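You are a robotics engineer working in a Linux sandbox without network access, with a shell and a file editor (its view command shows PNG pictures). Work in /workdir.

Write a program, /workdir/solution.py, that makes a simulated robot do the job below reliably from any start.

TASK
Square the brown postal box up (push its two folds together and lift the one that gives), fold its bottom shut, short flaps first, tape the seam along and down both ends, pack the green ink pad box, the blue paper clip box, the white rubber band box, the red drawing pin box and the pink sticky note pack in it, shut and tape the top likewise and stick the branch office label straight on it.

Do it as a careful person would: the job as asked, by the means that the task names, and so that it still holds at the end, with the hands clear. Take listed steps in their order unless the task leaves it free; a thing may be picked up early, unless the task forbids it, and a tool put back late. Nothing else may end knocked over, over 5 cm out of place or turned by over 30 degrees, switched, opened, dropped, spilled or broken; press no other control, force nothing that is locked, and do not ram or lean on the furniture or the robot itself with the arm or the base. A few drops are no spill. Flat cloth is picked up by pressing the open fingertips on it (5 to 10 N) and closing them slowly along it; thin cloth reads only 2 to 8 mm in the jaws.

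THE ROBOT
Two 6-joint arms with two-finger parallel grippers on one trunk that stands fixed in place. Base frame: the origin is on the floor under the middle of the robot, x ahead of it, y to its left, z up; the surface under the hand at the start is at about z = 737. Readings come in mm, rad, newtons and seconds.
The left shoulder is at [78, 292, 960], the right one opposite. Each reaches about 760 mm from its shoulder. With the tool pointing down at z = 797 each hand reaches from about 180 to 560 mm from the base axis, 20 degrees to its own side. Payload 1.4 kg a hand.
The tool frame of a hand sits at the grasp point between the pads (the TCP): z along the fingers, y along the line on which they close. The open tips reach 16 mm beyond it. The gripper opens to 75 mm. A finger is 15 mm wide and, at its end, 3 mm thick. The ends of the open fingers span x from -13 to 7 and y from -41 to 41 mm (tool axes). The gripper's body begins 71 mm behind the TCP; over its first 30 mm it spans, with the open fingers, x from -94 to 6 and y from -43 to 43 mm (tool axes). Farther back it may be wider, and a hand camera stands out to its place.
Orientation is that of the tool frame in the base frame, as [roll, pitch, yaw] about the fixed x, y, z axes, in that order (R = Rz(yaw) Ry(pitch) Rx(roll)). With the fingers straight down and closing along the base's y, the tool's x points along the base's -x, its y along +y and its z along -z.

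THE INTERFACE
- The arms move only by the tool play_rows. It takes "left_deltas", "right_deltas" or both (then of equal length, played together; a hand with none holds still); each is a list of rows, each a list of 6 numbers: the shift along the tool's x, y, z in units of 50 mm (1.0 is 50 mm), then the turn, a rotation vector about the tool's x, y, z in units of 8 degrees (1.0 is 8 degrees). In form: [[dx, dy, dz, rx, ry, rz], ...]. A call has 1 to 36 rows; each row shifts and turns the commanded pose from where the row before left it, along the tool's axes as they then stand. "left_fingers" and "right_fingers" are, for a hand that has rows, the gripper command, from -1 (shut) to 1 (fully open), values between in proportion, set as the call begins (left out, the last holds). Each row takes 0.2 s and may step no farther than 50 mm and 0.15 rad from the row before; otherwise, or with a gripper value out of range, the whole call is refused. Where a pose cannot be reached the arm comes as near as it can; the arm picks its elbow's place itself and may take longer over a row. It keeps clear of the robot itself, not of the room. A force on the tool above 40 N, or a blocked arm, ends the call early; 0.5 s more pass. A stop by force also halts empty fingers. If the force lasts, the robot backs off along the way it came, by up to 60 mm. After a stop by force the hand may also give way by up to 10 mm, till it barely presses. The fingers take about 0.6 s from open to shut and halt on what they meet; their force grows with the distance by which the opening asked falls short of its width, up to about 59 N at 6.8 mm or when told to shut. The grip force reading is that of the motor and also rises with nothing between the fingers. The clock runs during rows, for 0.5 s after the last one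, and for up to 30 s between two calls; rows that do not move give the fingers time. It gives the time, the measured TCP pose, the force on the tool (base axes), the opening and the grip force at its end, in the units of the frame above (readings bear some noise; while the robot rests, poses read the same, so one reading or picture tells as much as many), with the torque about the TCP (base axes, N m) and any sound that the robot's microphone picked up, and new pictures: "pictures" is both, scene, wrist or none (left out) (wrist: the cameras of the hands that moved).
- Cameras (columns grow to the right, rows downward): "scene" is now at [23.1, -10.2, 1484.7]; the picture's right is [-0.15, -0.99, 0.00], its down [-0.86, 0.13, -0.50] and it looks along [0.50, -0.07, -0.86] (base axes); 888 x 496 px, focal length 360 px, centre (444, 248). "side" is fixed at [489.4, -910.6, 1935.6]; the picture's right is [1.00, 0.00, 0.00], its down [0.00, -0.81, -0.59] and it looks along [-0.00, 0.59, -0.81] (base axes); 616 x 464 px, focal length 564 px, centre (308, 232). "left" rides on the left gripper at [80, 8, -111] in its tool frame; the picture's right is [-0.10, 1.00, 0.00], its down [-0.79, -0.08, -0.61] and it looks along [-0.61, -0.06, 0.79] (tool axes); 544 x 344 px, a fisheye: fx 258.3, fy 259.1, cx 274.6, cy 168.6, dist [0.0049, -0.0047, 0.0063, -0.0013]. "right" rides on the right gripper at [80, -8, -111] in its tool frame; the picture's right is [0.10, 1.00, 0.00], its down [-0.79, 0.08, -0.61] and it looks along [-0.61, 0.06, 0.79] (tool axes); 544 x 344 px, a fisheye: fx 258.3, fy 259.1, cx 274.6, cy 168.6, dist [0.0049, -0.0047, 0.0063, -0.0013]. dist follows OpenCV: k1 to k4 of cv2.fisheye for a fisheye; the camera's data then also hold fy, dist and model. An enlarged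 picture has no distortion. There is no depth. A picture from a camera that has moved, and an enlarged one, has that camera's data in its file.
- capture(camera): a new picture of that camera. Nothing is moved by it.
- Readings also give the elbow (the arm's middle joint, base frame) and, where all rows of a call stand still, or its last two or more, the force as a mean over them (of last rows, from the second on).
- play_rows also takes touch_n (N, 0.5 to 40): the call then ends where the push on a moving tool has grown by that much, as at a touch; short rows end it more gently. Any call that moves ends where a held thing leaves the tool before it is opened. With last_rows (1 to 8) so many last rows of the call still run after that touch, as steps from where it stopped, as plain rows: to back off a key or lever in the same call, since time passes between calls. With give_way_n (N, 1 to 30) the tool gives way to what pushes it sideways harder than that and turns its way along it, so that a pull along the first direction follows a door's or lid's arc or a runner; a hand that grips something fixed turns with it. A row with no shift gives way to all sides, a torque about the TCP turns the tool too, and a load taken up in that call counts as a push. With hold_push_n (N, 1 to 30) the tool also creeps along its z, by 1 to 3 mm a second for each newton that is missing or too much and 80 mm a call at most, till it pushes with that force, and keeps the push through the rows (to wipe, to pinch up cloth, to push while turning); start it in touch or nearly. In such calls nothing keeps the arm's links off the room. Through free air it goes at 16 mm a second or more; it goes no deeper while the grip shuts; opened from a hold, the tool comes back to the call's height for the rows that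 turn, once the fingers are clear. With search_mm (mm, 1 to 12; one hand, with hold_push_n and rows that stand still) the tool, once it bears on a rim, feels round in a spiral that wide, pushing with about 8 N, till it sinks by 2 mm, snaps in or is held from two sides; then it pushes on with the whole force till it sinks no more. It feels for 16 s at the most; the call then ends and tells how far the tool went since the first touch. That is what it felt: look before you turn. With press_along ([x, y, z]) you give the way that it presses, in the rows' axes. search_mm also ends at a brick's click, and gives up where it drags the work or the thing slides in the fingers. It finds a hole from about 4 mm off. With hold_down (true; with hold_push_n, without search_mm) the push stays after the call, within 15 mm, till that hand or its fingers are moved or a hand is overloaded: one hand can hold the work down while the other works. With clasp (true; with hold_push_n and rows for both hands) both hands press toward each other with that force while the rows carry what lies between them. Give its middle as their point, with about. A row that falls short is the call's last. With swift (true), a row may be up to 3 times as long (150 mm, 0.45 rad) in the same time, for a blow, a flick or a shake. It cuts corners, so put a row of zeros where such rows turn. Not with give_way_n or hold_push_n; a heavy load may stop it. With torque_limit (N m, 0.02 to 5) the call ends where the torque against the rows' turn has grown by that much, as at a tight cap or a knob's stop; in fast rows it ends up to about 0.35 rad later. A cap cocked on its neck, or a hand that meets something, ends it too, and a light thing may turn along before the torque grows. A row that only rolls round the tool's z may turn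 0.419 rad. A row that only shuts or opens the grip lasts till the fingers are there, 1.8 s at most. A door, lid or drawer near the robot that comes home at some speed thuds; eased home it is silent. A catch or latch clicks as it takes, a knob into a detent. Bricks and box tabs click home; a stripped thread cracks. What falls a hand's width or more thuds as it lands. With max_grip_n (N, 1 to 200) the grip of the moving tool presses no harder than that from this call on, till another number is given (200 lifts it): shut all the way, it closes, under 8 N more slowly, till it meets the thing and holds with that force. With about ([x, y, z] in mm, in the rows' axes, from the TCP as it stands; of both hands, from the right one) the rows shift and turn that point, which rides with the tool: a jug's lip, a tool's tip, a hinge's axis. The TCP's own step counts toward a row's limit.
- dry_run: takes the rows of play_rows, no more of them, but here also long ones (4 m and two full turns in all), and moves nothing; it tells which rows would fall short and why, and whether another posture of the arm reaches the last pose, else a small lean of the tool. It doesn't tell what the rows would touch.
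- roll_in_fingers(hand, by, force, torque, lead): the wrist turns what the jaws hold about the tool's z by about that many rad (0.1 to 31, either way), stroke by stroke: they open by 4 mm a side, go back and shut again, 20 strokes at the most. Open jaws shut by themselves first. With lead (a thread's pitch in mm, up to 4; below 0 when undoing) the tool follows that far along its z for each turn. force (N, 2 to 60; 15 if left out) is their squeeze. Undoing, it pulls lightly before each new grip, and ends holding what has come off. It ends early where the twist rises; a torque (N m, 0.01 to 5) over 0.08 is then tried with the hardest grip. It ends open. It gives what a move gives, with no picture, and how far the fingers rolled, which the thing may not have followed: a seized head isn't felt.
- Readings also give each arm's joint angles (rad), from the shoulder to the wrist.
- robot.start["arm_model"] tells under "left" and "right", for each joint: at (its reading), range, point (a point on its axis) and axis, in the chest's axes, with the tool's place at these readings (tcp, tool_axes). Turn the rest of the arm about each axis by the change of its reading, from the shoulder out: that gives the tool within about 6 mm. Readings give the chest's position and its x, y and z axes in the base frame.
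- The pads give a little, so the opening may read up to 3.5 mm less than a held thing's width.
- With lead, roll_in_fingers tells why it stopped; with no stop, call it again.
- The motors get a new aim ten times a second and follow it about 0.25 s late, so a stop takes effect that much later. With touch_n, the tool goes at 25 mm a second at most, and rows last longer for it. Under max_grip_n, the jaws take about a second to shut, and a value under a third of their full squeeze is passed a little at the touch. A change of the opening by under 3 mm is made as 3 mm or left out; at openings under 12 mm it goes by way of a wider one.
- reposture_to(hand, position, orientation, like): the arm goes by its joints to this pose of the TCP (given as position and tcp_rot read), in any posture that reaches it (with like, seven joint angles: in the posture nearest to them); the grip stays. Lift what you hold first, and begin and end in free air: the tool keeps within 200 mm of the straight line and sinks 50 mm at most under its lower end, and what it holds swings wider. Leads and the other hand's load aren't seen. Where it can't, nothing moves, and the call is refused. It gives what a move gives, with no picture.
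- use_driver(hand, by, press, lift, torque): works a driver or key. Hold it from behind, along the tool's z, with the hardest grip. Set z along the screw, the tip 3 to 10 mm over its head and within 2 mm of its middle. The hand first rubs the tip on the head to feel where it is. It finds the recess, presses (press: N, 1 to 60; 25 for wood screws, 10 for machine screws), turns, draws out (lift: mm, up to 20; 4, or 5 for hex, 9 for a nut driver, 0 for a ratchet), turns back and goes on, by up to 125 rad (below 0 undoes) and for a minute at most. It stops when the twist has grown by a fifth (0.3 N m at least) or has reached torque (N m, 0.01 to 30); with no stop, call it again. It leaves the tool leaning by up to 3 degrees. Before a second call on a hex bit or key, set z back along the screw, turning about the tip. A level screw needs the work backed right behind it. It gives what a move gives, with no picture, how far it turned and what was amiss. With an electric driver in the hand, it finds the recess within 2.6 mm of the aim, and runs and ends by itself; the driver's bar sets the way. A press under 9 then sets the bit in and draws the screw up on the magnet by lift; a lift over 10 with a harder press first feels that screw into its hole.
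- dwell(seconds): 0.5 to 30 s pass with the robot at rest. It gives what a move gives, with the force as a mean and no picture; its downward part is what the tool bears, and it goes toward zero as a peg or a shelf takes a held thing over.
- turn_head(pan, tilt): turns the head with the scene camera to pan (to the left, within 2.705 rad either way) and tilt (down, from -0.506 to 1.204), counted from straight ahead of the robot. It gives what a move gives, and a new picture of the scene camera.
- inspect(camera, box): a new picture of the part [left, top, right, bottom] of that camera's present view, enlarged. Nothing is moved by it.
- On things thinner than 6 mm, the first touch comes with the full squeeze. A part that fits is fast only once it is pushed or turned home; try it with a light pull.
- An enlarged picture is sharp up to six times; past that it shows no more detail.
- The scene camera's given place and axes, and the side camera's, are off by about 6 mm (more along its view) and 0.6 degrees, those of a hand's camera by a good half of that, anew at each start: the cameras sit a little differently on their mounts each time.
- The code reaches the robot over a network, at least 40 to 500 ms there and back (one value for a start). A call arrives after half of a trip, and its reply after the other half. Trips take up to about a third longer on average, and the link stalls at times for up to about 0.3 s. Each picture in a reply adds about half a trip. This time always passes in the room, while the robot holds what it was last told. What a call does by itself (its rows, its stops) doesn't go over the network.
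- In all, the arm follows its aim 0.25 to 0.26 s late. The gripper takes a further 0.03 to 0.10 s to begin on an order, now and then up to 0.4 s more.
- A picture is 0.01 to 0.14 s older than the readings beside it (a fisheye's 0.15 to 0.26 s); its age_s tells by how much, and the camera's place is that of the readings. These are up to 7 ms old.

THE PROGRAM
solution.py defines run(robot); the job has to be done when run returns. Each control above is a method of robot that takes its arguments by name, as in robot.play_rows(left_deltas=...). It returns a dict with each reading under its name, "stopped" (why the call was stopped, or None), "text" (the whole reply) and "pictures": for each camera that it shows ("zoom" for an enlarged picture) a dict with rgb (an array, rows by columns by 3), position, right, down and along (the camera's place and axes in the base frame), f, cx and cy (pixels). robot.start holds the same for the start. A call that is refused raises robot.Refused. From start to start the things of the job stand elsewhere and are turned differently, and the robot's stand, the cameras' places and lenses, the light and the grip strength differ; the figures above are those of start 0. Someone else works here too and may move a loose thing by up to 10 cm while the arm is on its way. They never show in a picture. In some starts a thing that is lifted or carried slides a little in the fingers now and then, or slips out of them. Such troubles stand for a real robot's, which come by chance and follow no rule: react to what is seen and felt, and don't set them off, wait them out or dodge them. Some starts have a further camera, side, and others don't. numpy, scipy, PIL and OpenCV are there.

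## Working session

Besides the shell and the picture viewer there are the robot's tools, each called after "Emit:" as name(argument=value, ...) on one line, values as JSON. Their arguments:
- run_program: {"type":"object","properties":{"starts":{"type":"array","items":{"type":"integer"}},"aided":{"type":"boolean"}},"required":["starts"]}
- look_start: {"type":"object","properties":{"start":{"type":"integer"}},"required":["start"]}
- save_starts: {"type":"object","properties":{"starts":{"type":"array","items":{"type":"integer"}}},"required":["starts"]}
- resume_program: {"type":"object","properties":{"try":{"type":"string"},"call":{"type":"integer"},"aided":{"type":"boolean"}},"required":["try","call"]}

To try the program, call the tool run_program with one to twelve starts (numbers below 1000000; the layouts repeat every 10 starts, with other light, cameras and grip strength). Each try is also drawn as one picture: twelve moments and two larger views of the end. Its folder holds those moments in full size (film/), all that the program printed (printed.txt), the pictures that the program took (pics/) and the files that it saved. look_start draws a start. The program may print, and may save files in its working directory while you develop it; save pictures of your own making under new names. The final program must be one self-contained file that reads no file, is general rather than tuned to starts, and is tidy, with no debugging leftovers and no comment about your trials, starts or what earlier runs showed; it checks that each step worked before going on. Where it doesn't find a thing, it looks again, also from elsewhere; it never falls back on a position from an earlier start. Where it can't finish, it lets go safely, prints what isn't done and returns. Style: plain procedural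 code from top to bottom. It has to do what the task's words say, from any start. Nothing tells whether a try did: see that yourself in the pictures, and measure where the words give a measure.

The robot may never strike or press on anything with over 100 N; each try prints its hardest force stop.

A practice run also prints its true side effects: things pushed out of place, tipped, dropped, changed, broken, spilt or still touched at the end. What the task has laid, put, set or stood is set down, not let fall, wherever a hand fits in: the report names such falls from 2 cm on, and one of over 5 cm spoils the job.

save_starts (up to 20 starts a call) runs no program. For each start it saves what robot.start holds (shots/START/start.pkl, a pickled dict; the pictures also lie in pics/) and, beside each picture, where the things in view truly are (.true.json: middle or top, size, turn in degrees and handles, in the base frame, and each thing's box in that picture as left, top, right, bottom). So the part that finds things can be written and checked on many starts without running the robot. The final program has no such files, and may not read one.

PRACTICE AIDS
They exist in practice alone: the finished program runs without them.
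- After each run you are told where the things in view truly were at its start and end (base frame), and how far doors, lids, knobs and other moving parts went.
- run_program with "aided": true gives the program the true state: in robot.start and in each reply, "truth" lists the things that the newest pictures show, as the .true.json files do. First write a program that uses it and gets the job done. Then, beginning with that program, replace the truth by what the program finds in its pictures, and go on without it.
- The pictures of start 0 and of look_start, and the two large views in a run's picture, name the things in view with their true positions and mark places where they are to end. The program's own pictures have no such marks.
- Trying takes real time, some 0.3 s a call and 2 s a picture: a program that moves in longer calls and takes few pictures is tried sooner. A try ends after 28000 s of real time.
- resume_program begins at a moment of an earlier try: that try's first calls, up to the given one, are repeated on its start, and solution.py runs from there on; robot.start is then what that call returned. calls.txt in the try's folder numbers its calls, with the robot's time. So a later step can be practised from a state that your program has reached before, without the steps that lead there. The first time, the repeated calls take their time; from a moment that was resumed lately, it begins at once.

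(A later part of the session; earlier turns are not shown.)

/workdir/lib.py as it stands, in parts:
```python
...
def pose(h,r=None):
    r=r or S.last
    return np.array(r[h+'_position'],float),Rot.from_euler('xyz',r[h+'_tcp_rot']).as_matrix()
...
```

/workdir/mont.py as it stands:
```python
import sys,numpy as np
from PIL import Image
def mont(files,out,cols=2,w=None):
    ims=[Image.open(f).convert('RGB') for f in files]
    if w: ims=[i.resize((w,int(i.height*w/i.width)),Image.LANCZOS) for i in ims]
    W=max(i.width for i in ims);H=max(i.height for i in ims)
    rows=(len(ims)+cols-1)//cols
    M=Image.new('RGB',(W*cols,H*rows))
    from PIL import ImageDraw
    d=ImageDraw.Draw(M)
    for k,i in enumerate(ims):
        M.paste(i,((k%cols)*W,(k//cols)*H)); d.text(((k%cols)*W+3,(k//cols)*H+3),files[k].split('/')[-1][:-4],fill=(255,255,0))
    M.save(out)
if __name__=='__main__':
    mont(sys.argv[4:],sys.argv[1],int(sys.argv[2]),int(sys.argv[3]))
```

View /workdir/v/a.png

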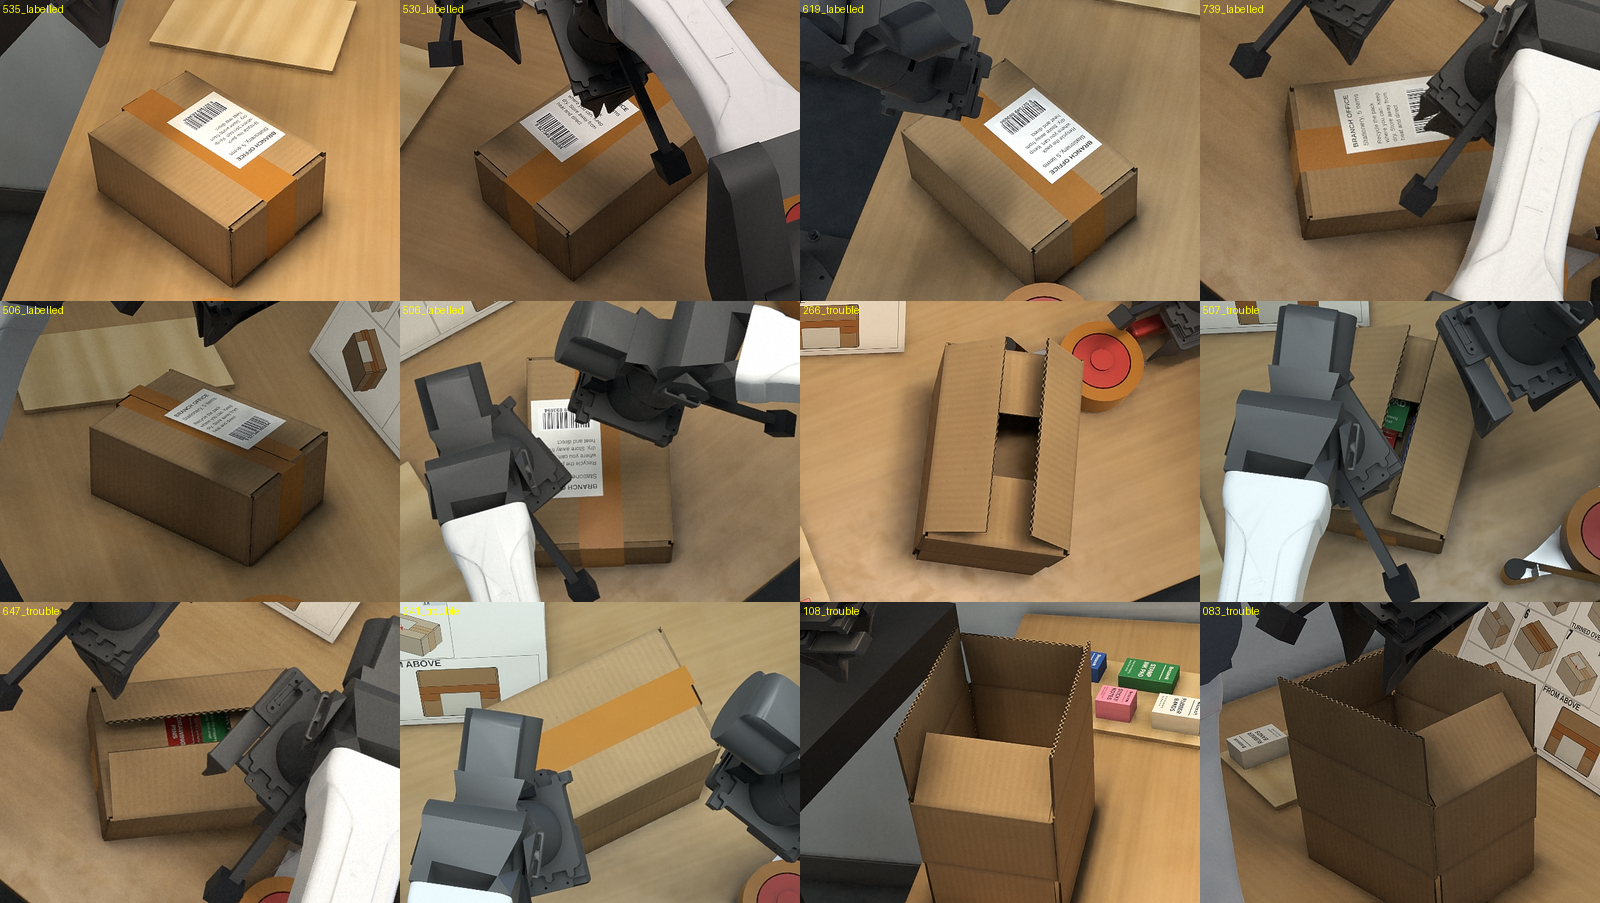

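```bash
cd /workdir && cat > x.sh <<'EOF'
#!/bin/bash
# x.sh run from to : log of these steps
awk "/^== $2 /,/== $3 /" /workdir/runs/$1*/out.txt | sed 's/ [bflr]b=[89][09]//g;s/array//g;s/  */ /g;s/ w=90//;s/Trouble with/!!/;s/; the commanded pose.*//;s/\[ /[/g' | grep -v '^ find\|^ stays\|^ gun gap\|STOPPED' | cut -c1-${4:-190}
EOF
chmod +x x.sh; grep -h -A1 "line up" runs/109_start11[05]/out.txt | grep -v '^--' | sed 's/.*held.*roller//;s/.*line up//' | paste - - ; ./x.sh 109_start111 4 5; ./x.sh 109_start116 4 5; cat src/64_fold.py | sed -n 1,105p
```

```text
 [-2.9 -3.9  1.   0.3] [-5.9  0.6 -1.1 -0.8] q 0.19	 3 -133 8 lean 7 tilt 89 gap 21.8
 [-0.2 -0.5 -0.8  0.8] [-7.4 -3.8 -2.3 -7.4] q 0.13	 20 -137 11 lean 8 tilt 95 gap 21.8
 [ 2.9 -3.7  0.5  0.1] [-1.2 -0.5 -0.6 -0.8] q 0.15	 -8 -134 6 lean 8 tilt 89 gap 21.8
 [ 1.9 -0.9  1.  -0.5] [-3.2 -1.1 -0.6 -1.4] q 0.21	 15 -128 19 lean 8 tilt 92 gap 21.8
 [ 0.4 -3.8  0.9 -0.5] [-3.  -2.9 -2.5 -2.7] q 0.20	 18 -141 17 lean 9 tilt 93 gap 21.8
 [ 0.  -1.4  1.   0. ] [-3.7 -4.  -0.4 -8.2] q 0.12	 31 -131 16 lean 8 tilt 99 gap 21.8
 [ 0.1 -0.8  1.  -0. ] [-3.7 -1.8  0.4 -0.4] q 0.14	 -2 -136 13 lean 9 tilt 91 gap 21.8
== 4 crease_short_flap call 93 t 301.2
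 box [422 56 10 88 2 0 51 -1] moved [0 0 0] q 0.22 96 true [6.3 2.2 -0.1] yaw-0.0 w=87 rb=50
102 push [21.1 -5.4 -0.1] yaw-0.1 w=88 fb=-4 lb=25 rb=50 | l[4 7 21]F[6 -20 -16] r[12 -5 -2]F[-2 9 -2] 
 box [413 79 12 86 1 -2 51 4] moved [-9 22 2] q 0.28 107 true [6.8 3.6 -0.1] yaw-0.3 w=86 lb=7 rb=50
!! creasing the left bottom flap: the short flap did not fold.
107 in crease_short_flap
108 trouble [6.8 3.6 -0. ] yaw-0.3 w=86 lb=7 rb=50 | 
 box [413 79 12 86 1 -2 52 6] moved [0 1 0] q 0.30 112 true [6.8 3. -0. ] yaw-0.3 w=86 lb=7 rb=50
 box [413 78 11 86 1 -2 52 6] moved [0 -2 0] q 0.21 114 true [7. 4.6 -0.1] yaw+0.0 w=86 lb=7 rb=50
121 push [4.6 9.5 -0. ] yaw+1.9 w=87 lb=92 rb=50 | l[5 -1 8]F[1 -3 -10] r[-1 2 -1]F[0 2 -1] 
 box [411 86 13 87 2 -2 51 50] moved [-2 6 1] q 0.29 126 true [6.6 2. -0.1] yaw-0.0 w=87 lb=50 rb=50
== 5 fold_near_flap call 125 t 386.1
== 4 crease_short_flap call 67 t 205.6
 box [427 -20 8 88 1 0 41 0] moved [1 1 0] q 0.24 70 true [3.6 0.9 2.2] yaw-0.0 w=88 rb=40
77 push [25.4 -10. 1.7] yaw+0.4 w=87 fb=-7 lb=37 rb=40 | l[9 -2 40]F[4 -14 -20] r[15 -8 0]F[-2 6 -4] 
 box [435 -21 8 86 1 0 40 18] moved [9 0 1] q 0.23 82 true [4.8 4.7 2.2] yaw+0.2 w=85 lb=16 rb=39
!! creasing the left bottom flap: the short flap did not fold.
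82 in crease_short_flap
83 trouble [4.8 4.7 2.2] yaw+0.2 w=85 lb=16 rb=39 | 
 box [435 -21 8 86 1 -1 40 17] moved [0 0 0] q 0.23 87 true [5. 4.7 2.2] yaw+0.2 w=85 lb=16 rb=39
 box [435 -20 9 86 1 -1 40 17] moved [0 1 0] q 0.25 89 true [4.6 4.1 2.2] yaw+0.0 w=85 lb=16 rb=39
96 push [3.5 11.3 2.2] yaw+1.9 w=87 lb=85 rb=40 | l[7 -5 13]F[0 -2 -10] r[-3 4 1]F[0 0 0] 
 box [438 -13 13 85 1 0 40 46] moved [3 9 5] q 0.24 101 true [5.1 5.7 2.2] yaw+0.1 w=85 lb=45 rb=40
== 5 fold_near_flap call 100 t 282.9
# ---------------------------------------------------------------- folding the flaps
# Aims are in the box's frame, from the middle of its walls. A flap's angle is 0 when it stands and 90 when it is shut.

NEAR_HINGE = vec(-76.7, 0, 45.5)
OTHER = {"left": "right", "right": "left"}


def forking(hand, lean, short, gap=75, roll=15, depth=30):
    """Jaws astride the far flap and rolled with it; the inner fingertip bears on the short flap, depth from the far wall."""
    inward = SIDE[hand] * Y
    outside = sin(short) * Z - cos(short) * inward
    point = vec(76.7 - depth, 0, 41.5) - 111.7 * inward + np.interp(short, (20, 97, 100), (60, 41, 38)) * (cos(short) * Z + sin(short) * inward)
    tool = axes(cos(lean) * (sin(roll) * X - cos(roll) * Z) + sin(lean) * inward, -inward)
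    return Aim(point + 5 * outside, tool, -outside * np.interp(short, (-5, 15, 97, 100), (0, 5, 7.5, 9)), vec(0, SIDE[hand] * (gap / 2 + 2), 16), gap)


def pinching(hand, lean, roll, radius, along, gap, press=0):
    """Jaws round the far flap from its end."""
    inward, down = SIDE[hand] * Y, sin(roll) * X - cos(roll) * Z
    return Aim(vec(76.7, 0, 45.5) - along * inward - radius * down, axes(cos(lean) * down + sin(lean) * inward, down), -press * Z, TIP, gap)


def closing(hand, angle, heading, dip, along=48):
    """Shut fingertips on the near flap, along from its middle toward the other hand, from which the gripper's body turns away.

    They stand nearly square on the flap, so that they grip it and steady the box.
    """
    inward, outward, share = cos(angle) * X - sin(angle) * Z, sin(angle) * X + cos(angle) * Z, max(angle - 20, 0) / 70
    tool = pointing(SIDE[hand] * heading, dip + 44 * share, SIDE[hand] * (heading + 30) * share)
    return Aim(NEAR_HINGE + along * SIDE[hand] * Y + 60 * outward - 6 * inward, tool, 7 * inward, TIP, 0)


def leaving(aim):
    """The way off a flap that springs back."""
    return [shifted(aim, NIL), shifted(aim, -75 * aim.R[:, 2])]


def plan_on(box, hand, paths, touching=("box",)):
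    """The easiest of one hand's paths, given from the middle of the box's walls."""
    return easiest(rate(paths_on(box.place + vec(0, 0, middle(box), 0), {hand: aims}), touching) for aims in paths)


def plan_creasing(box, pusher="right"):
    def path(hand, lean):
        if hand == pusher:
            aims = [forking(hand, lean, short, 40, 0, 142) for short in (-35, -5, 15, 35, 55, 75, 97)]
            back = [shifted(aim, 12 * Z) for aim in aims[4::-2]]
            return aims[:2] + [pushing(aim, aim.force + 2.5 * SIDE[hand] * Y) for aim in aims[2:]] + back
        grip = shifted(pinching(hand, lean - 4, 0, 48, 40, 44), -153 * X)
        return [shifted(grip, 55 * Z), grip] + [opened(grip, 0)] * 8
    squared = moved(box, np.r_[spot_on(box.place, 75 * (X - level(90 - box.angles[0]) * (1, -1, 0))), box.place[3]])
    return both(lambda hand: plan_on(squared, hand, (path(hand, lean) for lean in (64, 58, 53))))


def plan_short_flaps(box):
    """Rolled any farther or leaning less, the grippers' bodies would be in the near flap's way."""
    def path(hand, lean, roll):
        aims = [shifted(forking(hand, lean, short), 8 * Z) for short in (-26, 15)] + [forking(hand, lean, short) for short in (55, 75, 90)]
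        return aims + [forking(hand, lean, *stage) for stage in ((92, 50, 15, 28), (97, 25, 22, 18), (100, 17, roll, 13))]
    return both(lambda hand: plan_on(box, hand, (path(hand, *style) for style in ((69, 36), (64, 33), (58, 31), (53, 30)))))


def keeper(box):
    """The hand at the end whose short flap touches the near wall, as one does unless the box is quite square."""
    return "right" if box.angles[0] > 90.5 else "left"


def plan_near_flap(box):
    """The way of the hand that pushes the near flap; the choice gives its aim for any angle of this flap."""
    hand = OTHER[keeper(box)]

    def plan(heading, dip):
        def aim_at(angle):
            return aim_on(box.place + vec(0, 0, middle(box), 0), closing(hand, angle, heading, dip))
        return rate({hand: [shifted(aim_at(-30), NIL), *map(aim_at, (0, 30, 50, 70, 90))]}, ("box",), aim_at)
    return easiest(itertools.starmap(plan, by_preference((15, 30, 0, 45), (30, 22, 38))))


def plan_far_flap(box):
    """One hand pinches the far flap from its end. When the other holds the near flap shut, it rolls the far one down."""
    _, near, far = box.angles[:3]

    def rolling(hand, lean, most):
        stages = ((far, 145, 36), (far, 89, 36), *[(far, 89, 0)] * 3, (42, 89, 0, 1), (63, 89, 0, 4), (84, 89, (84 - most) // 2, 9),
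                  (60, 89, 26), (46, 95, 26), (42, 145, 26))
        return [pinching(hand, lean, roll, 50, *rest)._replace(R=pinching(hand, lean, min(roll, most), 50, *rest).R) for roll, *rest in stages]

    def holding(hand, *style):
        aims = [closing(hand, angle, *style, -10) for angle in (near - 28, near - 12, near, 70, 90)]
        return [shifted(aim, NIL) for aim in aims[:3]] + aims[3:4] + [pushing(aims[4], -11 * Z)] * 7 + leaving(aims[4])

    def plan(hand):
        ways = {hand: (rolling(hand, *style) for style in by_preference((78, 70, 63), (84, 66))),
                OTHER[hand]: (holding(OTHER[hand], *style) for style in by_preference((30, 15, 45, 0), (22, 30, 12)))}
        return both(lambda either: plan_on(box, either, ways[either]))._replace(choice=hand)
    return easiest(map(plan, HANDS))


FOLDING = (plan_short_flaps, plan_creasing, lambda box: plan_creasing(box, "left"), plan_near_flap, plan_far_flap)


def resisting(aim, pushes, share=1.0):
    """An aim held against a share of the level part of the other hand's pushes."""
    return [pushing(aim, aim.force - share * push.force * (X + Y)) for push in pushes]
```

```bash
cd /workdir && python3 mont.py v/a.png 4 400 runs/109_start111/{102,121}_push.png runs/109_start116/{077,096}_push.png; sed -n 105,135p src/64_fold.py; grep -h " push " runs/105*/out.txt runs/109*/out.txt | sed 's/ [bflr]b=[89][09] [bflr]b=[89][09]//g;s/array//g;s/  */ /g;s/\[ /[/g;s/^[0-9]* push//' | grep -v "t=" | cut -c1-120
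```

```text
def astray(*hands):
    """How far the hands are from their aims at the most."""
    return max(norm(feel(hand).p - S.arm[hand].aim.p) for hand in hands)


def crease_short_flap(pusher, holder):
    """Fold one short flap while the other hand holds the near long flap; the two fingertips also press the box square."""
    leeway = vec(15, 8, 8, 50, 50)
    bring_box(azimuth(S.home), *FOLDING, enough=5 if pusher == "right" else -1)
    paths = approach(lambda: plan_creasing(S.box, pusher), leeway)
    move({holder: paths[holder][1:2]}, mm=14)
    fingers(holder, 0, rows=5, max_grip_n=35)
    way_back = paths[pusher][7:]
    for push in (paths[pusher][1:3], paths[pusher][3:4], paths[pusher][4:5], paths[pusher][5:7]):
        if astray(pusher) > 22 or not 1 < gap(holder) < 9:
            way_back = way_back[-1:]
            break
        move({pusher: push, holder: resisting(paths[holder][2], push)}, mm=7, rest=2)
    trace("push")  # DEV
    move({pusher: way_back}, mm=14)
    fingers(holder, 44)
    move({holder: paths[holder][:1]})
    note_box(angles=vec(88, 0, 0, 45, 45 * (pusher == "left")))
    look_at_box(leeway)
    if S.box.angles[3 + (pusher == "left")] < 28:
        raise Failed("the short flap did not fold")


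def draw_back(hand):
 [-5.6 5.3 1.4] yaw-1.9 w=87 rb=94 | l[-3 -1 -4]F[0 1 2] r[4 4 7]F[0 1 -8] 
 [-5. 6.5 1.3] yaw+1.6 w=87 lb=93 rb=50 | l[3 -2 7]F[0 -2 -10] r[-1 2 -1]F[0 1 0] 
 [6.7 9.4 0.2] yaw-1.2 w=87 rb=96 | l[-1 -1 -4]F[0 -1 1] r[9 2 5]F[-1 1 -7] 
 [3.5 6.9 0.5] yaw+2.4 w=87 lb=104 rb=50 | l[7 -3 0]F[-1 -2 -10] r[-3 1 -5]F[0 -1 3] 
 [-4. 10. 0.2] yaw-1.2 w=87 rb=93 | l[-3 -1 -5]F[0 0 1] r[6 3 6]F[0 2 -9] 
 [-5.8 7.5 -0. ] yaw+1.8 w=87 lb=94 rb=48 | l[3 -1 5]F[0 -2 -9] r[-2 3 -2]F[0 0 1] 
 [1.9 4.2 1.3] yaw-1.5 w=87 rb=93 | l[-3 -3 -4]F[0 1 2] r[4 1 7]F[0 3 -9] 
 [3. 5. 1.7] yaw+2.3 w=87 lb=94 rb=48 | l[4 -3 6]F[-1 0 -8] r[-2 2 -2]F[0 1 0] 
 [0.2 3.2 2.8] yaw-2.4 w=87 rb=104 | l[-3 -1 -5]F[0 0 1] r[4 1 -1]F[-1 1 -8] 
 [4.2 4.8 1.8] yaw+1.0 w=87 lb=93 rb=55 | l[8 -4 7]F[0 -2 -9] r[1 1 -3]F[-1 -1 2] 
 [-1. 0.2 1.2] yaw-2.0 w=87 rb=95 | l[-2 -1 -2]F[0 -1 1] r[5 0 6]F[1 3 -10] 
 [-2.5 3.9 1.2] yaw+0.9 w=87 lb=93 rb=51 | l[4 -2 7]F[-1 -2 -9] r[-2 2 -2]F[0 1 0] 
 [-1.4 7.7 1.1] yaw-1.8 w=87 rb=97 | l[-2 0 -4]F[0 -1 0] r[5 1 5]F[0 2 -9] 
 [0.2 6.9 0.9] yaw+1.5 w=87 lb=93 rb=50 | l[6 -1 6]F[0 -3 -10] r[-1 2 -1]F[0 1 0] 
 [-4. 1.7 1.3] yaw-2.2 w=87 rb=97 | l[-3 0 -4]F[0 -1 0] r[4 0 5]F[1 3 -8] 
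 [-5.6 1.6 0.9] yaw+1.0 w=87 lb=95 rb=51 | l[3 -3 5]F[0 -3 -9] r[-1 2 -4]F[0 -1 3] 
 [3.3 -0. 0.3] yaw-1.7 w=87 rb=94 | l[-3 -3 -5]F[-1 2 3] r[4 1 8]F[-1 3 -10] 
 [21.1 -5.4 -0.1] yaw-0.1 w=88 fb=-4 lb=25 rb=50 | l[4 7 21]F[6 -20 -16] r[12 -5 -2]F[-2 9 -2] 
 [4.6 9.5 -0. ] yaw+1.9 w=87 lb=92 rb=50 | l[5 -1 8]F[1 -3 -10] r[-1 2 -1]F[0 2 -1] 
 [8.9 5.6 -1.1] yaw-1.3 w=87 rb=92 | l[-1 -1 -3]F[0 -1 1] r[8 1 7]F[0 2 -8] 
 [2.2 7.3 -0.3] yaw+2.7 w=87 lb=107 rb=48 | l[2 -2 -4]F[-1 0 -7] r[-5 4 -4]F[0 -2 3] 
 [-4. 9.6 2.9] yaw-0.8 w=87 rb=92 | l[-2 -1 -5]F[-1 1 2] r[6 2 9]F[0 3 -10] 
 [-4.8 5.8 3.3] yaw+2.3 w=87 lb=95 rb=48 | l[3 -4 5]F[-1 -1 -9] r[-2 3 -1]F[0 0 0] 
 [0.7 5.2 2.8] yaw-1.4 w=87 rb=92 | l[-3 -5 -2]F[0 2 2] r[3 0 8]F[0 3 -10] 
 [1.5 7.2 3. ] yaw+2.1 w=87 lb=94 rb=48 | l[3 -3 7]F[0 -1 -8] r[-4 2 -2]F[0 0 1] 
 [5.4 7.8 2.4] yaw-1.4 w=87 rb=93 | l[-2 0 -5]F[0 -1 1] r[4 4 8]F[0 2 -10] 
 [4.5 6.1 1.8] yaw+1.5 w=87 lb=100 rb=48 | l[1 -1 3]F[1 -3 -9] r[-2 3 -3]F[0 -2 2] 
 [3.6 4.3 2.3] yaw-2.0 w=87 rb=76 | l[-2 -2 -3]F[0 -1 0] r[4 11 22]F[0 2 -11] 
 [25.4 -10. 1.7] yaw+0.4 w=87 fb=-7 lb=37 rb=40 | l[9 -2 40]F[4 -14 -20] r[15 -8 0]F[-2 6 -4] 
 [3.5 11.3 2.2] yaw+1.9 w=87 lb=85 rb=40 | l[7 -5 13]F[0 -2 -10] r[-3 4 1]F[0 0 0] 
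 [3.4 6.8 1.9] yaw-1.2 w=87 rb=90 | l[0 -1 -3]F[0 0 1] r[8 3 10]F[0 2 -9] 
 [-1.5 7.3 0. ] yaw-2.2 w=88 rb=86 | l[-2 -1 0]F[1 -3 -2] r[6 7 14]F[-1 3 -13] 
 [-1.6 4.2 0. ] yaw+1.7 w=87 lb=95 rb=44 | l[4 -1 5]F[0 -3 -10] r[-2 5 2]F[0 1 -3] 
 [-6.4 5. 5.6] yaw-2.6 w=87 rb=108 | l[-3 -3 -3]F[1 0 0] r[5 6 -6]F[-1 -1 -7] 
 [-4.4 9.5 4.5] yaw+1.5 w=87 lb=95 rb=58 | l[5 -3 7]F[0 -2 -9] r[-1 2 -5]F[-1 -1 2] 
```

View /workdir/v/a.png

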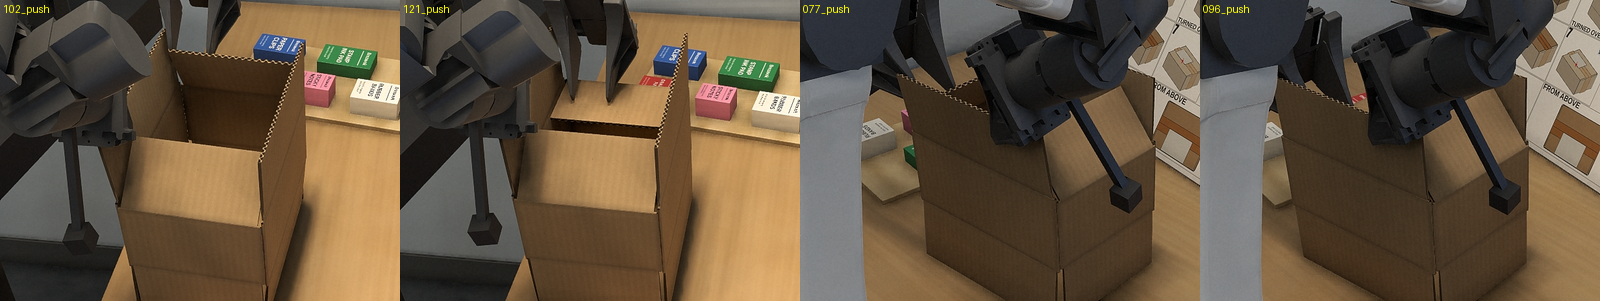

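```bash
cd /workdir && cat src/62_carry.py; ./x.sh 109_start110 9 10; ./x.sh 109_start118 8 10 | tail -8;  ./x.sh 109_start110 8 10 | tail -12; ./x.sh 109_start116 10 11; ./x.sh 109_start116 16 17
```

```text
# ---------------------------------------------------------------- turning and tipping the box between both hands

def middle(box):
    """The height of the walls' middle over the table."""
    return 78.5 if box.lying else 47.3 if box.lower_flaps else 121.5


def limp(box):
    """Whether the box is still a mere tube, which shears."""
    return not box.lower_flaps and box.angles[2] < 20


def moved(box, place, tip=0):
    """The box as it will be at another place, tipped away from the robot by 0, 90 or 180 degrees."""
    box = SimpleNamespace(**{**vars(box), "place": place})
    if tip and not box.lying:
        box.lower_flaps, box.angles = 90, 90 * WALLS
    box.lying ^= tip == 90
    return box


def within_table(points):
    """How far points lie within what is known of the table."""
    return min(cv2.pointPolygonTest(S.table_top, (float(x), float(y)), True) for x, y, _ in points)


LATTICE = np.mgrid[-1:1:5j, -1:1:7j, -1:1:5j].reshape(3, -1).T


def box_room(box, poses):
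    """The room that the box has at these poses of its middle, the last of them on the table."""
    low, high = extent(box)
    body = (low + high) / 2 + LATTICE * (high - low) / 2 - middle(box) * Z
    swept = np.array([centre + body @ R.T for centre, R in poses])
    return min(room_round(swept, ("box",), 5).min(), within_table(swept[-1, [0, 4, 30, 34, -35, -31, -5, -1]]) + 45)


def sweep(box, place, tip):
    """The box's poses on its way to a place, and the room that it has on this way."""
    end, poses = moved(box, place, tip), []
    for share in np.linspace(0, 1, 7):
        x, y, _, yaw = box.place + (place - box.place) * share
        height = middle(box) * cos(tip * share) + middle(end) * sin(tip * share)
        poses.append((vec(x, y, S.table + height), turn(Z, yaw) @ turn(Y, tip * share)))
    return poses, box_room(box, poses[1:]) + max(5, 8 - box_room(box, poses[:1]))


def plan_raising(box, place):
    """One hand pinches the upper flap of the lying box and stands it on its far end, or leads the standing box by this flap."""
    poses, room = sweep(box, place, 90 * box.lying)
    poses = poses if box.lying else [(centre, R @ turn(Y, 90)) for centre, R in poses]

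    def plan(hand, heading, dip, along):
        point = vec(-88, -SIDE[hand] * along - 150 * cos(box.angles[0]), 150 * sin(box.angles[0]) - 73)
        tool = pointing(SIDE[hand] * heading, 0, -90 * SIDE[hand])
        held = [Aim(centre + R @ point, R @ turn(Y, max(dip - 15 * i, 0)) @ tool, gap=0) for i, (centre, R) in enumerate(poses)]
        free = [[opened(shifted(held[end], -back * poses[end][1][:, 0]), 44) for back in (62, 0)] for end in (0, -1)]
        lifted = [shifted(aim, 8 * Z) for aim in held[1:]]
        return rate({hand: free[0] + held[:1] + lifted + [pushing(held[-1], -1.5 * Z)] + free[1][::-1]}, ("box",), hand)
    styles = by_preference((25, 40, 10, 52), (0, 10, 20), (0, 40), HANDS[::-1])
    plan = easiest(plan(style[-1], *style[:-1]) for style in styles if room > -4)
    return plan._replace(ease=min(plan.ease, room))


def wall_tools(hand, grips, swinging):
    """The ways in which a hand can set its shut fingertips on a wall.

    They grip the card only if they stand nearly square to it, and let it swing only if they touch it with a corner.
    """
    inward, rolls = SIDE[hand] * Y, range(-30, 151, 15)
    slants = range(25, 76, 10) if not grips else (17,) if swinging else (8, 17)
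    spins = vec(-35, -15, 15, 35, 145, 165, 195, 215) if grips and swinging else np.arange(0, 360, 30)
    tools = np.array([axes(cos(slant) * inward + sin(slant) * (cos(roll) * X - sin(roll) * Z), inward) for slant in slants for roll in rolls])
    tools = (tools[:, None] @ turn(Z, spins[:, None])).reshape(-1, 3, 3)
    balls, radii = (HAND_BALLS[:, :3] - TIP) @ tools.transpose(0, 2, 1), HAND_BALLS[:, 3]
    return tools[((balls @ inward + radii < 0) | (balls @ Z - radii > 85) & (not swinging)).all(1)]


def corner_tools(hand, spin):
    """The ways in which a hand can set its open fingers astride the corner of the upright box that lies spin off its y axis."""
    inward, leans = SIDE[hand] * Y, (-0.05, 0.15, 0.35, 0.6, 0.9, 1.3, 1.8)
    pointings = [unit(a * (inward + X) + b * (inward - X) - Z) for a in leans for b in leans]
    tools = np.array([axes(z, np.cross(across, z)) for z in pointings for across in (X, -X)])
    balls = np.vstack([HAND_BALLS] + [(FINGER_BALLS[3:] + vec(0, 22, 0, 0)) * vec(1, side, 1, 1) for side in (1, -1)])
    centres = ((balls[:, :3] - TIP) @ tools.transpose(0, 2, 1) - 118 * inward + 75 * Z) @ turn(Z, spin).T
    return tools[(distance(Solid(NIL, np.eye(3), vec(78.5, 113.5, 160)), centres) - balls[:, 3]).min(1) > -6]


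# Of two hands on opposite walls, one has to grip; the other merely pushes.
SLIDING_TOOLS, SWINGING_TOOLS = [[{hand: wall_tools(hand, hand == gripping, swinging) for hand in HANDS} for gripping in HANDS]
                                 for swinging in (False, True)]
CORNER_TOOLS = {spin: {hand: corner_tools(hand, spin) for hand in HANDS} for spin in (-33, 33)}


def plan_clasp(stations, room, tools, spin, width, force=7, opening=0):
    """Both hands squeeze the box between them, along its y axis turned by spin, and take the point midway through the stations."""
    stations = np.array(stations[:1] * 2 + stations + stations[-1:] * 2)
    turns, free = turn(Z, stations[:, 3:] + spin), np.pad(np.zeros(len(stations) - 4), 2, "linear_ramp", end_values=2)[:, None]
    plan = Plan(min(room, 12), {})
    for hand in sorted(HANDS, key=lambda hand: len(tools[hand])):
        inwards, R, best = turns @ (SIDE[hand] * Y), turns @ tools[hand][:, None], Plan(-np.inf, {})
        points = stations[:, :3] - inwards * (width / 2 + 1.5) - (free > 1) * (16 * inwards + (14 + opening) * R[..., 2])
        corners = vec(0, 0, 15) + vec(8, 3, 0) * np.tanh(8 * SIDE[hand] * tools[hand][:, 1])
        margins = joints_at(hand, points - dot(R, corners[:, None, None]), R)[1].min(1)
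        for i in np.argsort(-margins)[:40]:
            if min(margins[i], plan.ease) <= max(best.ease, -8):
                break
            aims = [Aim(*pose, corners[i], opening) for pose in zip(points[i], R[i], force * inwards * (free == 0))]
            best = easiest((best, rate({hand: aims}, ("box",))), np.inf)
        plan = Plan(min(plan.ease, best.ease), {**plan.paths, **best.paths})
        if plan.ease < -8:
            break
    return plan


def plan_dragging(box, place):
    """Shut fingertips press lightly on the flat or half open box and draw it along."""
    def plan(heading, dip, hand):
        touch = Aim(vec(0, 85 - 150 * cos(box.angles[0]), 7 + 150 * sin(box.angles[0])), pointing(SIDE[hand] * heading, dip), -4 * Z, TIP, 0)
        here, there = aim_on(box.place, touch), aim_on(place, touch)
        pulling = pushing(there, there.force + 2 * unit(there.p - here.p))
        return rate({hand: [over(here, 40), over(here, 0), here, pulling, over(there, 0), over(there, 40)]}, ("box", "table"))
    plan = easiest(itertools.starmap(plan, by_preference((20, -20, 60), (80, 75), HANDS)))
    return plan._replace(ease=min(plan.ease, sweep(box, place, 0)[1]))


def plan_sliding(box, place):
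    """The standing box is led by a flap while it is limp, between two walls once its bottom is folded, and best by two corners once that is taped."""
    if box.lying:
        return plan_dragging(box, place)
    if limp(box):
        return plan_raising(box, place)
    poses, room = sweep(box, place, 0)
    stations = [np.r_[centre + (28 if box.lower_flaps else 12) * Z, azimuth(R[:, 0])] for centre, R in poses]
    taped = box.lower_flaps or box.angles[1] == 90
    by_corners = easiest(plan_clasp(stations, room, tools, spin, 230, opening=44) for spin, tools in CORNER_TOOLS.items() if taped)
    if by_corners.ease >= min(room, 2):
        return by_corners
    stations[-1][3] += np.clip(place[3] - box.place[3], -2, 2)  # it lags as it is turned
    ways = ((0, 227, 10 if box.lower_flaps else 8), (-90, 157, 7))
    return easiest((by_corners, easiest(plan_clasp(stations, room, tools, *way) for way in ways for tools in SLIDING_TOOLS)))


def plan_overturning(box, place):
    """Lifted off its middle by shut fingertips, the box swings past its side. It is then rolled over its bottom edge."""
    arc = [vec(-105, 0, 190)] + [vec(143 * sin(angle) - 78.5, 0, 143 * cos(angle)) for angle in (-8, 8, 22, 36, 50, 63)]
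    stations = [np.r_[spot_on(box.place, vec(-50, 0, middle(box) - 22)), box.place[3]]] + [np.r_[spot_on(place, point), place[3]] for point in arc]
    room = sweep(box, place, 0)[1]
    return easiest(plan_clasp(stations, room, tools, 0, 227, 9) for tools in SWINGING_TOOLS)


MOVES = {0: plan_sliding, 90: plan_raising, 180: plan_overturning}


def best_place(near, sway, *eases, tries=500):
    """A place about as far as sway from near, at which the least of these measures of ease is high enough, or highest."""
    random, leaders, eases = S.random, [Plan(-np.inf, {}, near)] * 4, list(eases)
    for attempt in range(tries):
        refining = attempt > tries / 5 and attempt % 2
        centre = leaders[random.integers(4)].choice if refining else near
        place, least = centre + sway * random.normal(size=4) * random.choice((0.1, 0.3) if refining else (1, 1.8)) * min(1, attempt / 40), np.inf
        rival = next((i for i, leader in enumerate(leaders) if (abs(leader.choice - place) <= sway).all()), -1)
        for ease in eases:
            least = min(least, ease(place))
            if least <= leaders[rival].ease:
                break
        else:
            leaders[rival] = Plan(least, {}, place)
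            leaders.sort(key=lambda leader: -leader.ease)
        if leaders[0].ease >= 10 - 5 * attempt / tries:
            break
    return leaders[0]


def place_for(yaw, uses, tip=0):
    """A place about where the box lay flat, at which the plans in uses are easy; if tip is given, it is tipped there."""
    eases = [lambda place, use=use: use(moved(S.box, place, tip)).ease for use in (plan_standing, *uses)]
    eases += [lambda place: MOVES[tip](S.box, place).ease] * bool(tip)
    if S.box.lying and not tip:  # it can only be drawn along as it lies
        return feasible(best_place(S.box.place, vec(35, 25, 0, 0), *eases, tries=200))
    return feasible(best_place(np.r_[S.home[:3], yaw], vec(45, 55, 0, 15), *eases))


def plan_standing(box):
    return Plan(box_room(box, [(box.place[:3] + middle(box) * Z, turn(Z, box.place[3]))]), {})


def next_stage(goal):
    """The goal, or a place on the way to it, to which the box can be slid in one move."""
    here = S.box.place
    places = [here + (goal - here) * share for share in (1, 0.55, 0.35)]
    stage = easiest((Plan(plan_sliding(S.box, place).ease, {}, place) for place in places), enough=4)
    if stage.ease < 2:
        legs = [lambda place: plan_sliding(S.box, place).ease, lambda place: plan_sliding(moved(S.box, place), goal).ease]
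        stage = easiest((stage, best_place((here + goal) / 2, vec(30, 30, 0, 10 * (not S.box.lying)), *legs, tries=60)))
    return feasible(stage).choice


def bring_box(yaw, *uses, enough=5):
    """Slide the box, in stages if need be, to a place where the plans in uses are easy; yaw is about how it has to stand."""
    goal = None
    for _ in range(6):
        ease = min(use(S.box).ease for use in uses)
        if ease < enough:
            goal = goal or place_for(yaw, uses)
        if ease >= enough or ease >= min(goal.ease - 3, 3):
            feasible(Plan(ease, {}))  # DEV
            return
        carry(next_stage(goal.choice))
    raise Failed("the box did not get to where it can be worked on")


def carry(place, tip=0):
    """Take the box to a place, tipping it on the way, and see how it has come to stand."""
    paths = approach(lambda: MOVES[tip](S.box, place), 12 * WALLS * limp(S.box))
    start, stances = S.box.place, [moved(S.box, place, angle) for angle in range(0, tip + 1, 90)]
    if len(paths) == 2:
        carry_clasped(paths)
    elif tip or not S.box.lying:
        carry_pinched(paths)
    else:
        move(part(paths, 1), mm=9)
    note_box(**vars(stances[-1]))
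    look_at_box(12 * WALLS * limp(S.box), others=stances[:-1])
    if not tip and norm(S.box.place - place) > max(15, 0.7 * norm(start - place)):
        raise Failed("the box did not come along")


def carry_clasped(paths):
    width = norm(paths["left"][1].p - paths["right"][1].p) - 2
    for first, end, rest in ((1, 3, 1), (3, 4, 4), (4, 7, 0), (7, -2, 2)):
        move(part(paths, first, end), mm=9, deg=4, rest=rest)
        print("   span %.1f" % (span() - width), end="")  # DEV
        if not -16 < span() - width < 16 + paths["left"][0].gap / 3:
            break
    trace("carried")  # DEV
    holds = {hand: S.arm[hand].aim for hand in HANDS}
    move({hand: [shifted(aim, NIL), shifted(aim, -16 * unit(aim.force) - (14 + aim.gap) * aim.R[:, 2])] for hand, aim in holds.items()}, mm=12)


def carry_pinched(paths):
    hand, = paths
    move(part(paths, 1, 2), mm=15)
    fingers(hand, 0, rows=5, max_grip_n=25)
    gripped = 1 < gap(hand) < 9
    if gripped:
        move(part(paths, 3, -2), mm=14, deg=5)
    trace("raised")  # DEV
    fingers(hand, 44)
    move({hand: [paths[hand][-1 if gripped else 0]]})
 box [361 -123 -11 90 90 90 90 90] moved [0 -1 0] q 0.32 321 true [-0.3 1.7 -0.1] yaw+0.4 w=89
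 span 0.3 span -0.7 span -1.7 span -4.0326 carried [72.4 -54. -0.2] yaw-20.0 w=89 ft=-4 | l[12 -3 32]F[-3 -10 -4] r[-17 17 17]F[7 8 -5] 
 box [421 -188 -31 90 90 90 90 90] moved [87 -35 -10] q 0.35 OTHER 329 true [0. 0.9 -0.1] yaw+0.5 w=89
!! turning the box over: the box still stands bottom up.
329 in overturn
330 trouble [0. 0.9 -0. ] yaw+0.5 w=89 | 
ENOUGH Error
heard 285:r 286:r 287:rrr 292:rr 293:rr 294:snap
 box [497 -115 -3 90 90 90 90 90] moved [90 -1 -3] q 0.30 OTHER 240 true [-3.6 -1.8 0.8] yaw+0.0 w=87
!! turning the box over: the box still stands bottom up.
240 in overturn
241 trouble [-3.6 -1.9 0.8] yaw+0.0 w=87 | 
 box [497 -114 -3 90 90 90 90 90] moved [0 1 0] q 0.29 245 true [-3.4 -2.8 0.9] yaw-0.2 w=87
 box [497 -114 -3 90 90 90 90 90] moved [0 0 0] q 0.24 247 true [-3.2 -2.4 0.8] yaw-0.2 w=87
 span 0.6 span 0.4 span 0.3 span 8.7252 carried [1.1 -21.8 -42.4] yaw-7.3 w=87 | l[32 -2 56]F[-2 -8 -4] r[-22 -1 1]F[3 12 -3] 
 box [504 -133 -9 90 0 0 0 0] moved [77 4 -14] q 0.25 OTHER 256 true [-4.7 -2.6 0.5] yaw+0.1 w=87
 box [504 -134 -9 90 0 0 0 0] moved [0 0 0] q 0.25 258 true [-4.8 -2.3 0.6] yaw+0.2 w=87
262 raised [-91.4 75.2 -29.6] yaw+5.7 w=87 | l[4 -1 2]F[-1 0 -2] 
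 box [431 -43 -2 90 0 0 0 0] moved [8 0 1] q 0.27 266 true [-5.5 -2.4 0.6] yaw-1.1 w=87
== 10 set_for_packing call 265 t 759.3
== 10 set_for_packing call 237 t 678.8
 box [454 -46 -5 90 0 0 0 0] moved [1 1 0] q 0.26 240 true [4.4 0.5 2.4] yaw-0.4 w=89
 span 1.8 span -4.1 span -12.5 span -11.9245 carried [3.6 62.6 4.5] yaw-18.6 w=89 | l[-12 -6 -7]F[-2 -4 2] r[8 1 5]F[3 6 0] 
 box [458 14 -24 90 0 0 0 0] moved [62 -23 -29] q 0.29 248 true [3.9 2.6 2.3] yaw-0.2 w=89
!! setting it for packing: the box did not come along.
248 in set_for_packing bring_box carry
249 trouble [3.9 2.5 2.4] yaw-0.2 w=89 | 
 box [458 15 -24 90 0 0 0 0] moved [0 0 0] q 0.27 253 true [4.4 2.5 2.4] yaw-0.2 w=89
 box [458 14 -24 90 0 0 0 0] moved [0 0 0] q 0.23 255 true [4.2 2.8 2.4] yaw-0.3 w=89
 span 7.3 span 7.4 span 7.8 span 7.5260 carried [-38.9 -0.5 2.3] yaw+27.2 w=89 | l[5 4 0]F[3 -6 2] r[2 -4 -1]F[-4 7 0] 
 box [417 29 4 90 0 0 0 0] moved [6 2 3] q 0.30 263 true [4.5 0.6 2.4] yaw-0.1 w=89
== 11 pack_next call 262 t 751.3
== 16 crease_top call 376 t 1014.5
 goods gr[-31 0 18] bl[24 -59 48] wh[33 4 20] re[31 -71 21] pi[-35 -71 23]
 box [415 29 4 90 3 2 -2 0] moved [0 1 0] q 0.26 379 true [4.4 -0.3 2.4] yaw-0.0 w=89
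 span 15.0 span 14.6 span 14.1 span 13.9384 carried [39.5 -78.1 2.3] yaw-15.3 w=89 | l[3 6 -2]F[-5 -7 0] r[-2 -6 -8]F[4 5 2] 
 box [455 -47 -11 90 3 2 -2 0] moved [3 -3 -5] q 0.25 387 true [4.3 1. 2.4] yaw-0.1 w=89
 box [455 -47 -11 90 3 2 -2 0] moved [0 1 0] q 0.26 389 true [4.3 0.5 2.4] yaw+0.1 w=89
 span 6.3 span 2.7 span -0.8 span -1.3394 carried [36.6 -12.3 2.3] yaw-12.5 w=89 | l[-10 -1 -8]F[-3 -6 0] r[9 -10 -3]F[1 5 3] 
 box [483 -66 -23 90 3 2 -2 0] moved [31 -22 -18] q 0.24 397 true [4.9 2.8 2.4] yaw-0.4 w=89
!! creasing the right top flap: the box did not come along.
397 in crease_top crease_short_flap bring_box carry
398 trouble [4.8 2.9 2.4] yaw-0.3 w=89 | 
ENOUGH Error
heard 184:r 185:r 186:rrr 191:rrr 192:rr 193:snap
```

```bash
cd /workdir && f(){ sed 's/[0-9]* true.*//;s/ [bflr]t=[0-9]*//g;s/span //g;s/\(box \[[-0-9]* [-0-9]* [-0-9]*\)[^]]*/\1/' | grep -v 'moved \[-\?[01] -\?[01] -\?[01]\]'; }; ./x.sh 109_start115 20 21 | f; ./x.sh 109_start114 20 21 | f;  ./x.sh 109_start114 2 4 | f; ./x.sh 109_start110 8 10 | grep -A1 carried | head -3 | f
```

```text
== 20 turn_for_taping call 459 t 1207.1
 ease 2
 ease 4
 ease 4
 7.5 4.1 3.7 5.8467 carried [-7. 75.8 2.3] yaw+51.7 w=89 | l[-12 -7 -3]F[2 -6 -1] r[10 -6 -4]F[-3 7 2] 
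 box [427 76 44] moved [2 -4 0] q 0.32 
 3.8 1.7 1.6 4.2477 carried [4.9 16.5 2.3] yaw+30.9 w=89 | l[-5 -3 -1]F[3 -3 2] r[2 0 0]F[-5 5 1] 
 box [412 90 75] moved [-2 -2 2] q 0.32 
 box [412 92 76] moved [0 2 1] q 0.27 
 5.8 6.0 6.0 5.8487 carried [55.1 0.1 2.3] yaw+16.6 w=89 | l[-3 -3 0]F[4 -1 1] r[2 -3 -2]F[-6 4 1] 
 box [418 143 91] moved [0 -1 6] q 0.30 
 ease 4
 ease 4
 box [417 146 92] moved [-1 3 0] q 0.27 
 5.5 4.7 4.7 5.3497 carried [-0. -6.1 2.3] yaw-0.5 w=89 | l[-3 -1 -2]F[4 -3 1] r[-1 -4 -12]F[-5 5 0] 
 box [417 148 88] moved [-2 3 3] q 0.31 
 box [416 151 88] moved [0 3 1] q 0.27 
 5.3 4.8 3.3 3.1507 carried [-1.8 -10.2 2.3] yaw+4.2 w=89 | l[-2 -1 0]F[5 -4 0] r[2 2 1]F[-6 4 -1] 
 box [419 147 91] moved [0 2 6] q 0.30 
 ease 5
 ease 5
 box [418 150 92] moved [0 3 1] q 0.27 
 5.5 4.4 4.2 3.6517 carried [-3.5 -6.8 2.2] yaw+0.3 w=89 | l[-2 -3 -1]F[4 -1 1] r[0 -2 -11]F[-6 4 0] 
 box [418 144 90] moved [-1 -1 5] q 0.30 
!! turning the box for taping its top: the box did not get to where it can be worked on.
520 in turn_for_taping bring_box
521 trouble [1.1 -7.7 2.4] yaw-0.0 w=89 | 
 ease 2
 box [418 147 90] moved [0 3 0] q 0.27 
 5.1 3.5 3.7 3.5532 carried [1.3 -9.5 2.3] yaw+3.3 w=89 | l[-4 -2 -1]F[5 -3 0] r[1 2 -2]F[-6 4 0] 
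 box [420 149 90] moved [-1 5 5] q 0.31 
 box [420 152 90] moved [0 3 1] q 0.26 
 4.6 3.8 2.6 1.9542 carried [-4.1 -8.2 2.3] yaw+2.1 | l[-1 -1 -1]F[5 -4 1] r[0 1 -4]F[-6 4 0] 
 box [420 149 89] moved [0 5 4] q 0.31 
 box [420 152 90] moved [0 3 1] q 0.25 
 4.1 3.3 1.8 1.8552 carried [-1.3 -9.8 2.3] yaw+3.3 | l[-1 1 -1]F[5 -6 0] r[2 5 2]F[-5 4 -1] 
 box [422 148 91] moved [1 4 6] q 0.31 
 ease 3
 ease 3
 box [422 151 92] moved [0 3 1] q 0.26 
 4.3 3.4 2.6 2.0562 carried [-5.3 -5.1 2.2] yaw+0.4 | l[-2 -2 -1]F[4 -2 1] r[-2 -2 -12]F[-5 5 0] 
 box [419 145 89] moved [-1 1 4] q 0.31 
 box [419 149 89] moved [0 3 0] q 0.26 
 4.1 3.5 2.8 2.4572 carried [0.2 -8.9 2.3] yaw+3.4 | l[-2 -1 -1]F[5 -4 0] r[1 2 -1]F[-5 4 -1] 
 box [420 149 90] moved [0 4 5] q 0.30 
 box [420 151 91] moved [0 3 1] q 0.26 
 3.8 2.6 1.9 1.5582 carried [-3.5 -7.5 2.3] yaw+1.8 | l[-2 -1 -1]F[5 -4 0] r[-1 1 -8]F[-5 4 0] 
 box [420 148 90] moved [-1 4 5] q 0.30 
!! turning the box for taping its top: the box did not get to where it can be worked on.
585 in turn_for_taping bring_box
586 trouble [1. -8.3 2.4] yaw+0.2 | 
 ease 2
 ease 3
 ease 3
 box [420 151 91] moved [1 2 1] q 0.26 
 4.0 1.3 0.9 1.0597 carried [-69.3 -15.2 2.6] yaw-9.0 | l[2 2 -1]F[4 -7 0] r[-2 1 -9]F[-4 5 0] 
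 box [426 81 79] moved [1 4 4] q 0.32 
 2.4 -1.0 -1.3 -1.3607 carried [-125.2 -43.7 2.2] yaw-28.1 | l[3 3 -2]F[1 -7 0] r[5 7 3]F[-2 5 -1] 
 box [438 -51 51] moved [2 5 2] q 0.30 
 ease 1
== 21 tape_seam call 610 t 1593.3
== 20 turn_for_taping call 449 t 1215.7
 box [479 71 1] moved [1 2 0] q 0.31 
 12.5 8.5 7.4 8.8457 carried [26.2 9. 2.8] yaw+34.3 | l[-1 0 -2]F[1 -7 -1] r[5 -7 -7]F[-1 7 3] 
 box [498 77 36] moved [3 -7 -2] q 0.33 
 -0.3 -1.7 -3.4 -3.1467 carried [25. 2.2 2.6] yaw+40.8 | l[-10 -3 -9]F[-1 -7 -1] r[12 -3 3]F[0 6 0] 
 box [513 93 76] moved [5 -3 8] q 0.32 
 box [513 94 76] moved [0 2 0] q 0.24 
 -0.2 -1.0 -1.8 -1.7477 carried [2.1 -0.4 2.6] yaw-3.1 | l[-4 -4 -4]F[-4 -4 3] r[11 -6 -1]F[3 9 0] 
 box [510 93 72] moved [2 -3 5] q 0.30 
 -0.3 -0.5 -1.2 -1.5487 carried [2.4 -3.2 2.6] yaw+0.7 | l[-4 -4 -3]F[-4 -4 4] r[11 -6 -1]F[3 9 0] 
 box [510 93 72] moved [2 -3 5] q 0.30 
 -0.5 -0.2 -1.3 -1.5497 carried [1.8 -3.6 2.6] yaw+0.8 | l[-5 -4 -3]F[-4 -4 3] r[12 -7 1]F[3 9 -1] 
 box [510 92 73] moved [1 -4 5] q 0.31 
 -0.6 -0.6 -1.7 -2.0507 carried [2.5 -3.9 2.9] yaw+0.5 | l[-5 -5 -2]F[-5 -4 4] r[13 -7 1]F[4 10 -2] 
 box [510 92 73] moved [2 -4 5] q 0.30 
!! turning the box for taping its top: the box did not get to where it can be worked on.
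510 in turn_for_taping bring_box
511 trouble [2.6 -3.3 2.9] yaw+0.6 | 
 box [511 93 72] moved [0 2 0] q 0.26 
 -0.1 -0.5 -0.3 1.0522 carried [-18.3 -14.8 2.9] yaw-1.4 | l[1 0 0]F[-4 -6 1] r[2 1 0]F[5 9 -1] 
 box [515 68 71] moved [-7 4 4] q 0.31 
== 21 tape_seam call 524 t 1418.5
== 2 stand_up call 43 t 135.2
 box [559 127 11] moved [-1 -2 0] q 0.30 
50 raised [-108.5 -11.5 46. ] yaw-1.3 w=82 | l[5 -1 3]F[-1 0 -2] 
 box [453 86 10] moved [6 0 1] q 0.28 
== 3 crease_short_flap call 53 t 173.4
 ease -1
 ease -1
60 raised [14. -2. 6.8] yaw-2.9 TILT3 w=82 | l[0 2 1]F[0 -1 -1] 
 box [465 75 7] moved [4 4 1] q 0.24 
 ease -10
!! creasing the right bottom flap: the arms have no room or reach for the next move.
64 in crease_short_flap bring_box next_stage feasible
65 trouble [5. 11.7 2.8] yaw-0.1 w=82 | 
 ease -4
!! creasing the right bottom flap: the arms have no room or reach for the next move.
67 in crease_short_flap bring_box next_stage feasible
68 trouble [5. 11.7 2.8] yaw-0.1 w=82 | 
 ease -5
!! creasing the right bottom flap: the arms have no room or reach for the next move.
70 in crease_short_flap bring_box next_stage feasible
71 trouble [5. 11.7 2.8] yaw-0.1 w=82 | 
 ease -1
 ease -2
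81 raised [-2.9 6.6 3. ] yaw+0.6 w=81 | l[-2 1 -7]F[0 0 -1] 
 box [458 68 8] moved [-3 3 1] q 0.24 
94 push [0.7 5.2 2.8] yaw-1.4 w=87 rb=92 | l[-3 -5 -2]F[0 2 2] r[3 0 8]F[0 3 -10] 
 box [455 69 6] moved [-3 1 -1] q 0.29 
== 4 crease_short_flap call 98 t 296.1
 6.0 0.4 -0.3 1.7217 carried [-51.4 9. 4. ] yaw-31.2 w=87 | l[-2 0 -5]F[-1 -6 1] r[1 1 2]F[0 7 0] 
 box [422 -68 29] moved [2 0 0] q 0.26 
--
```

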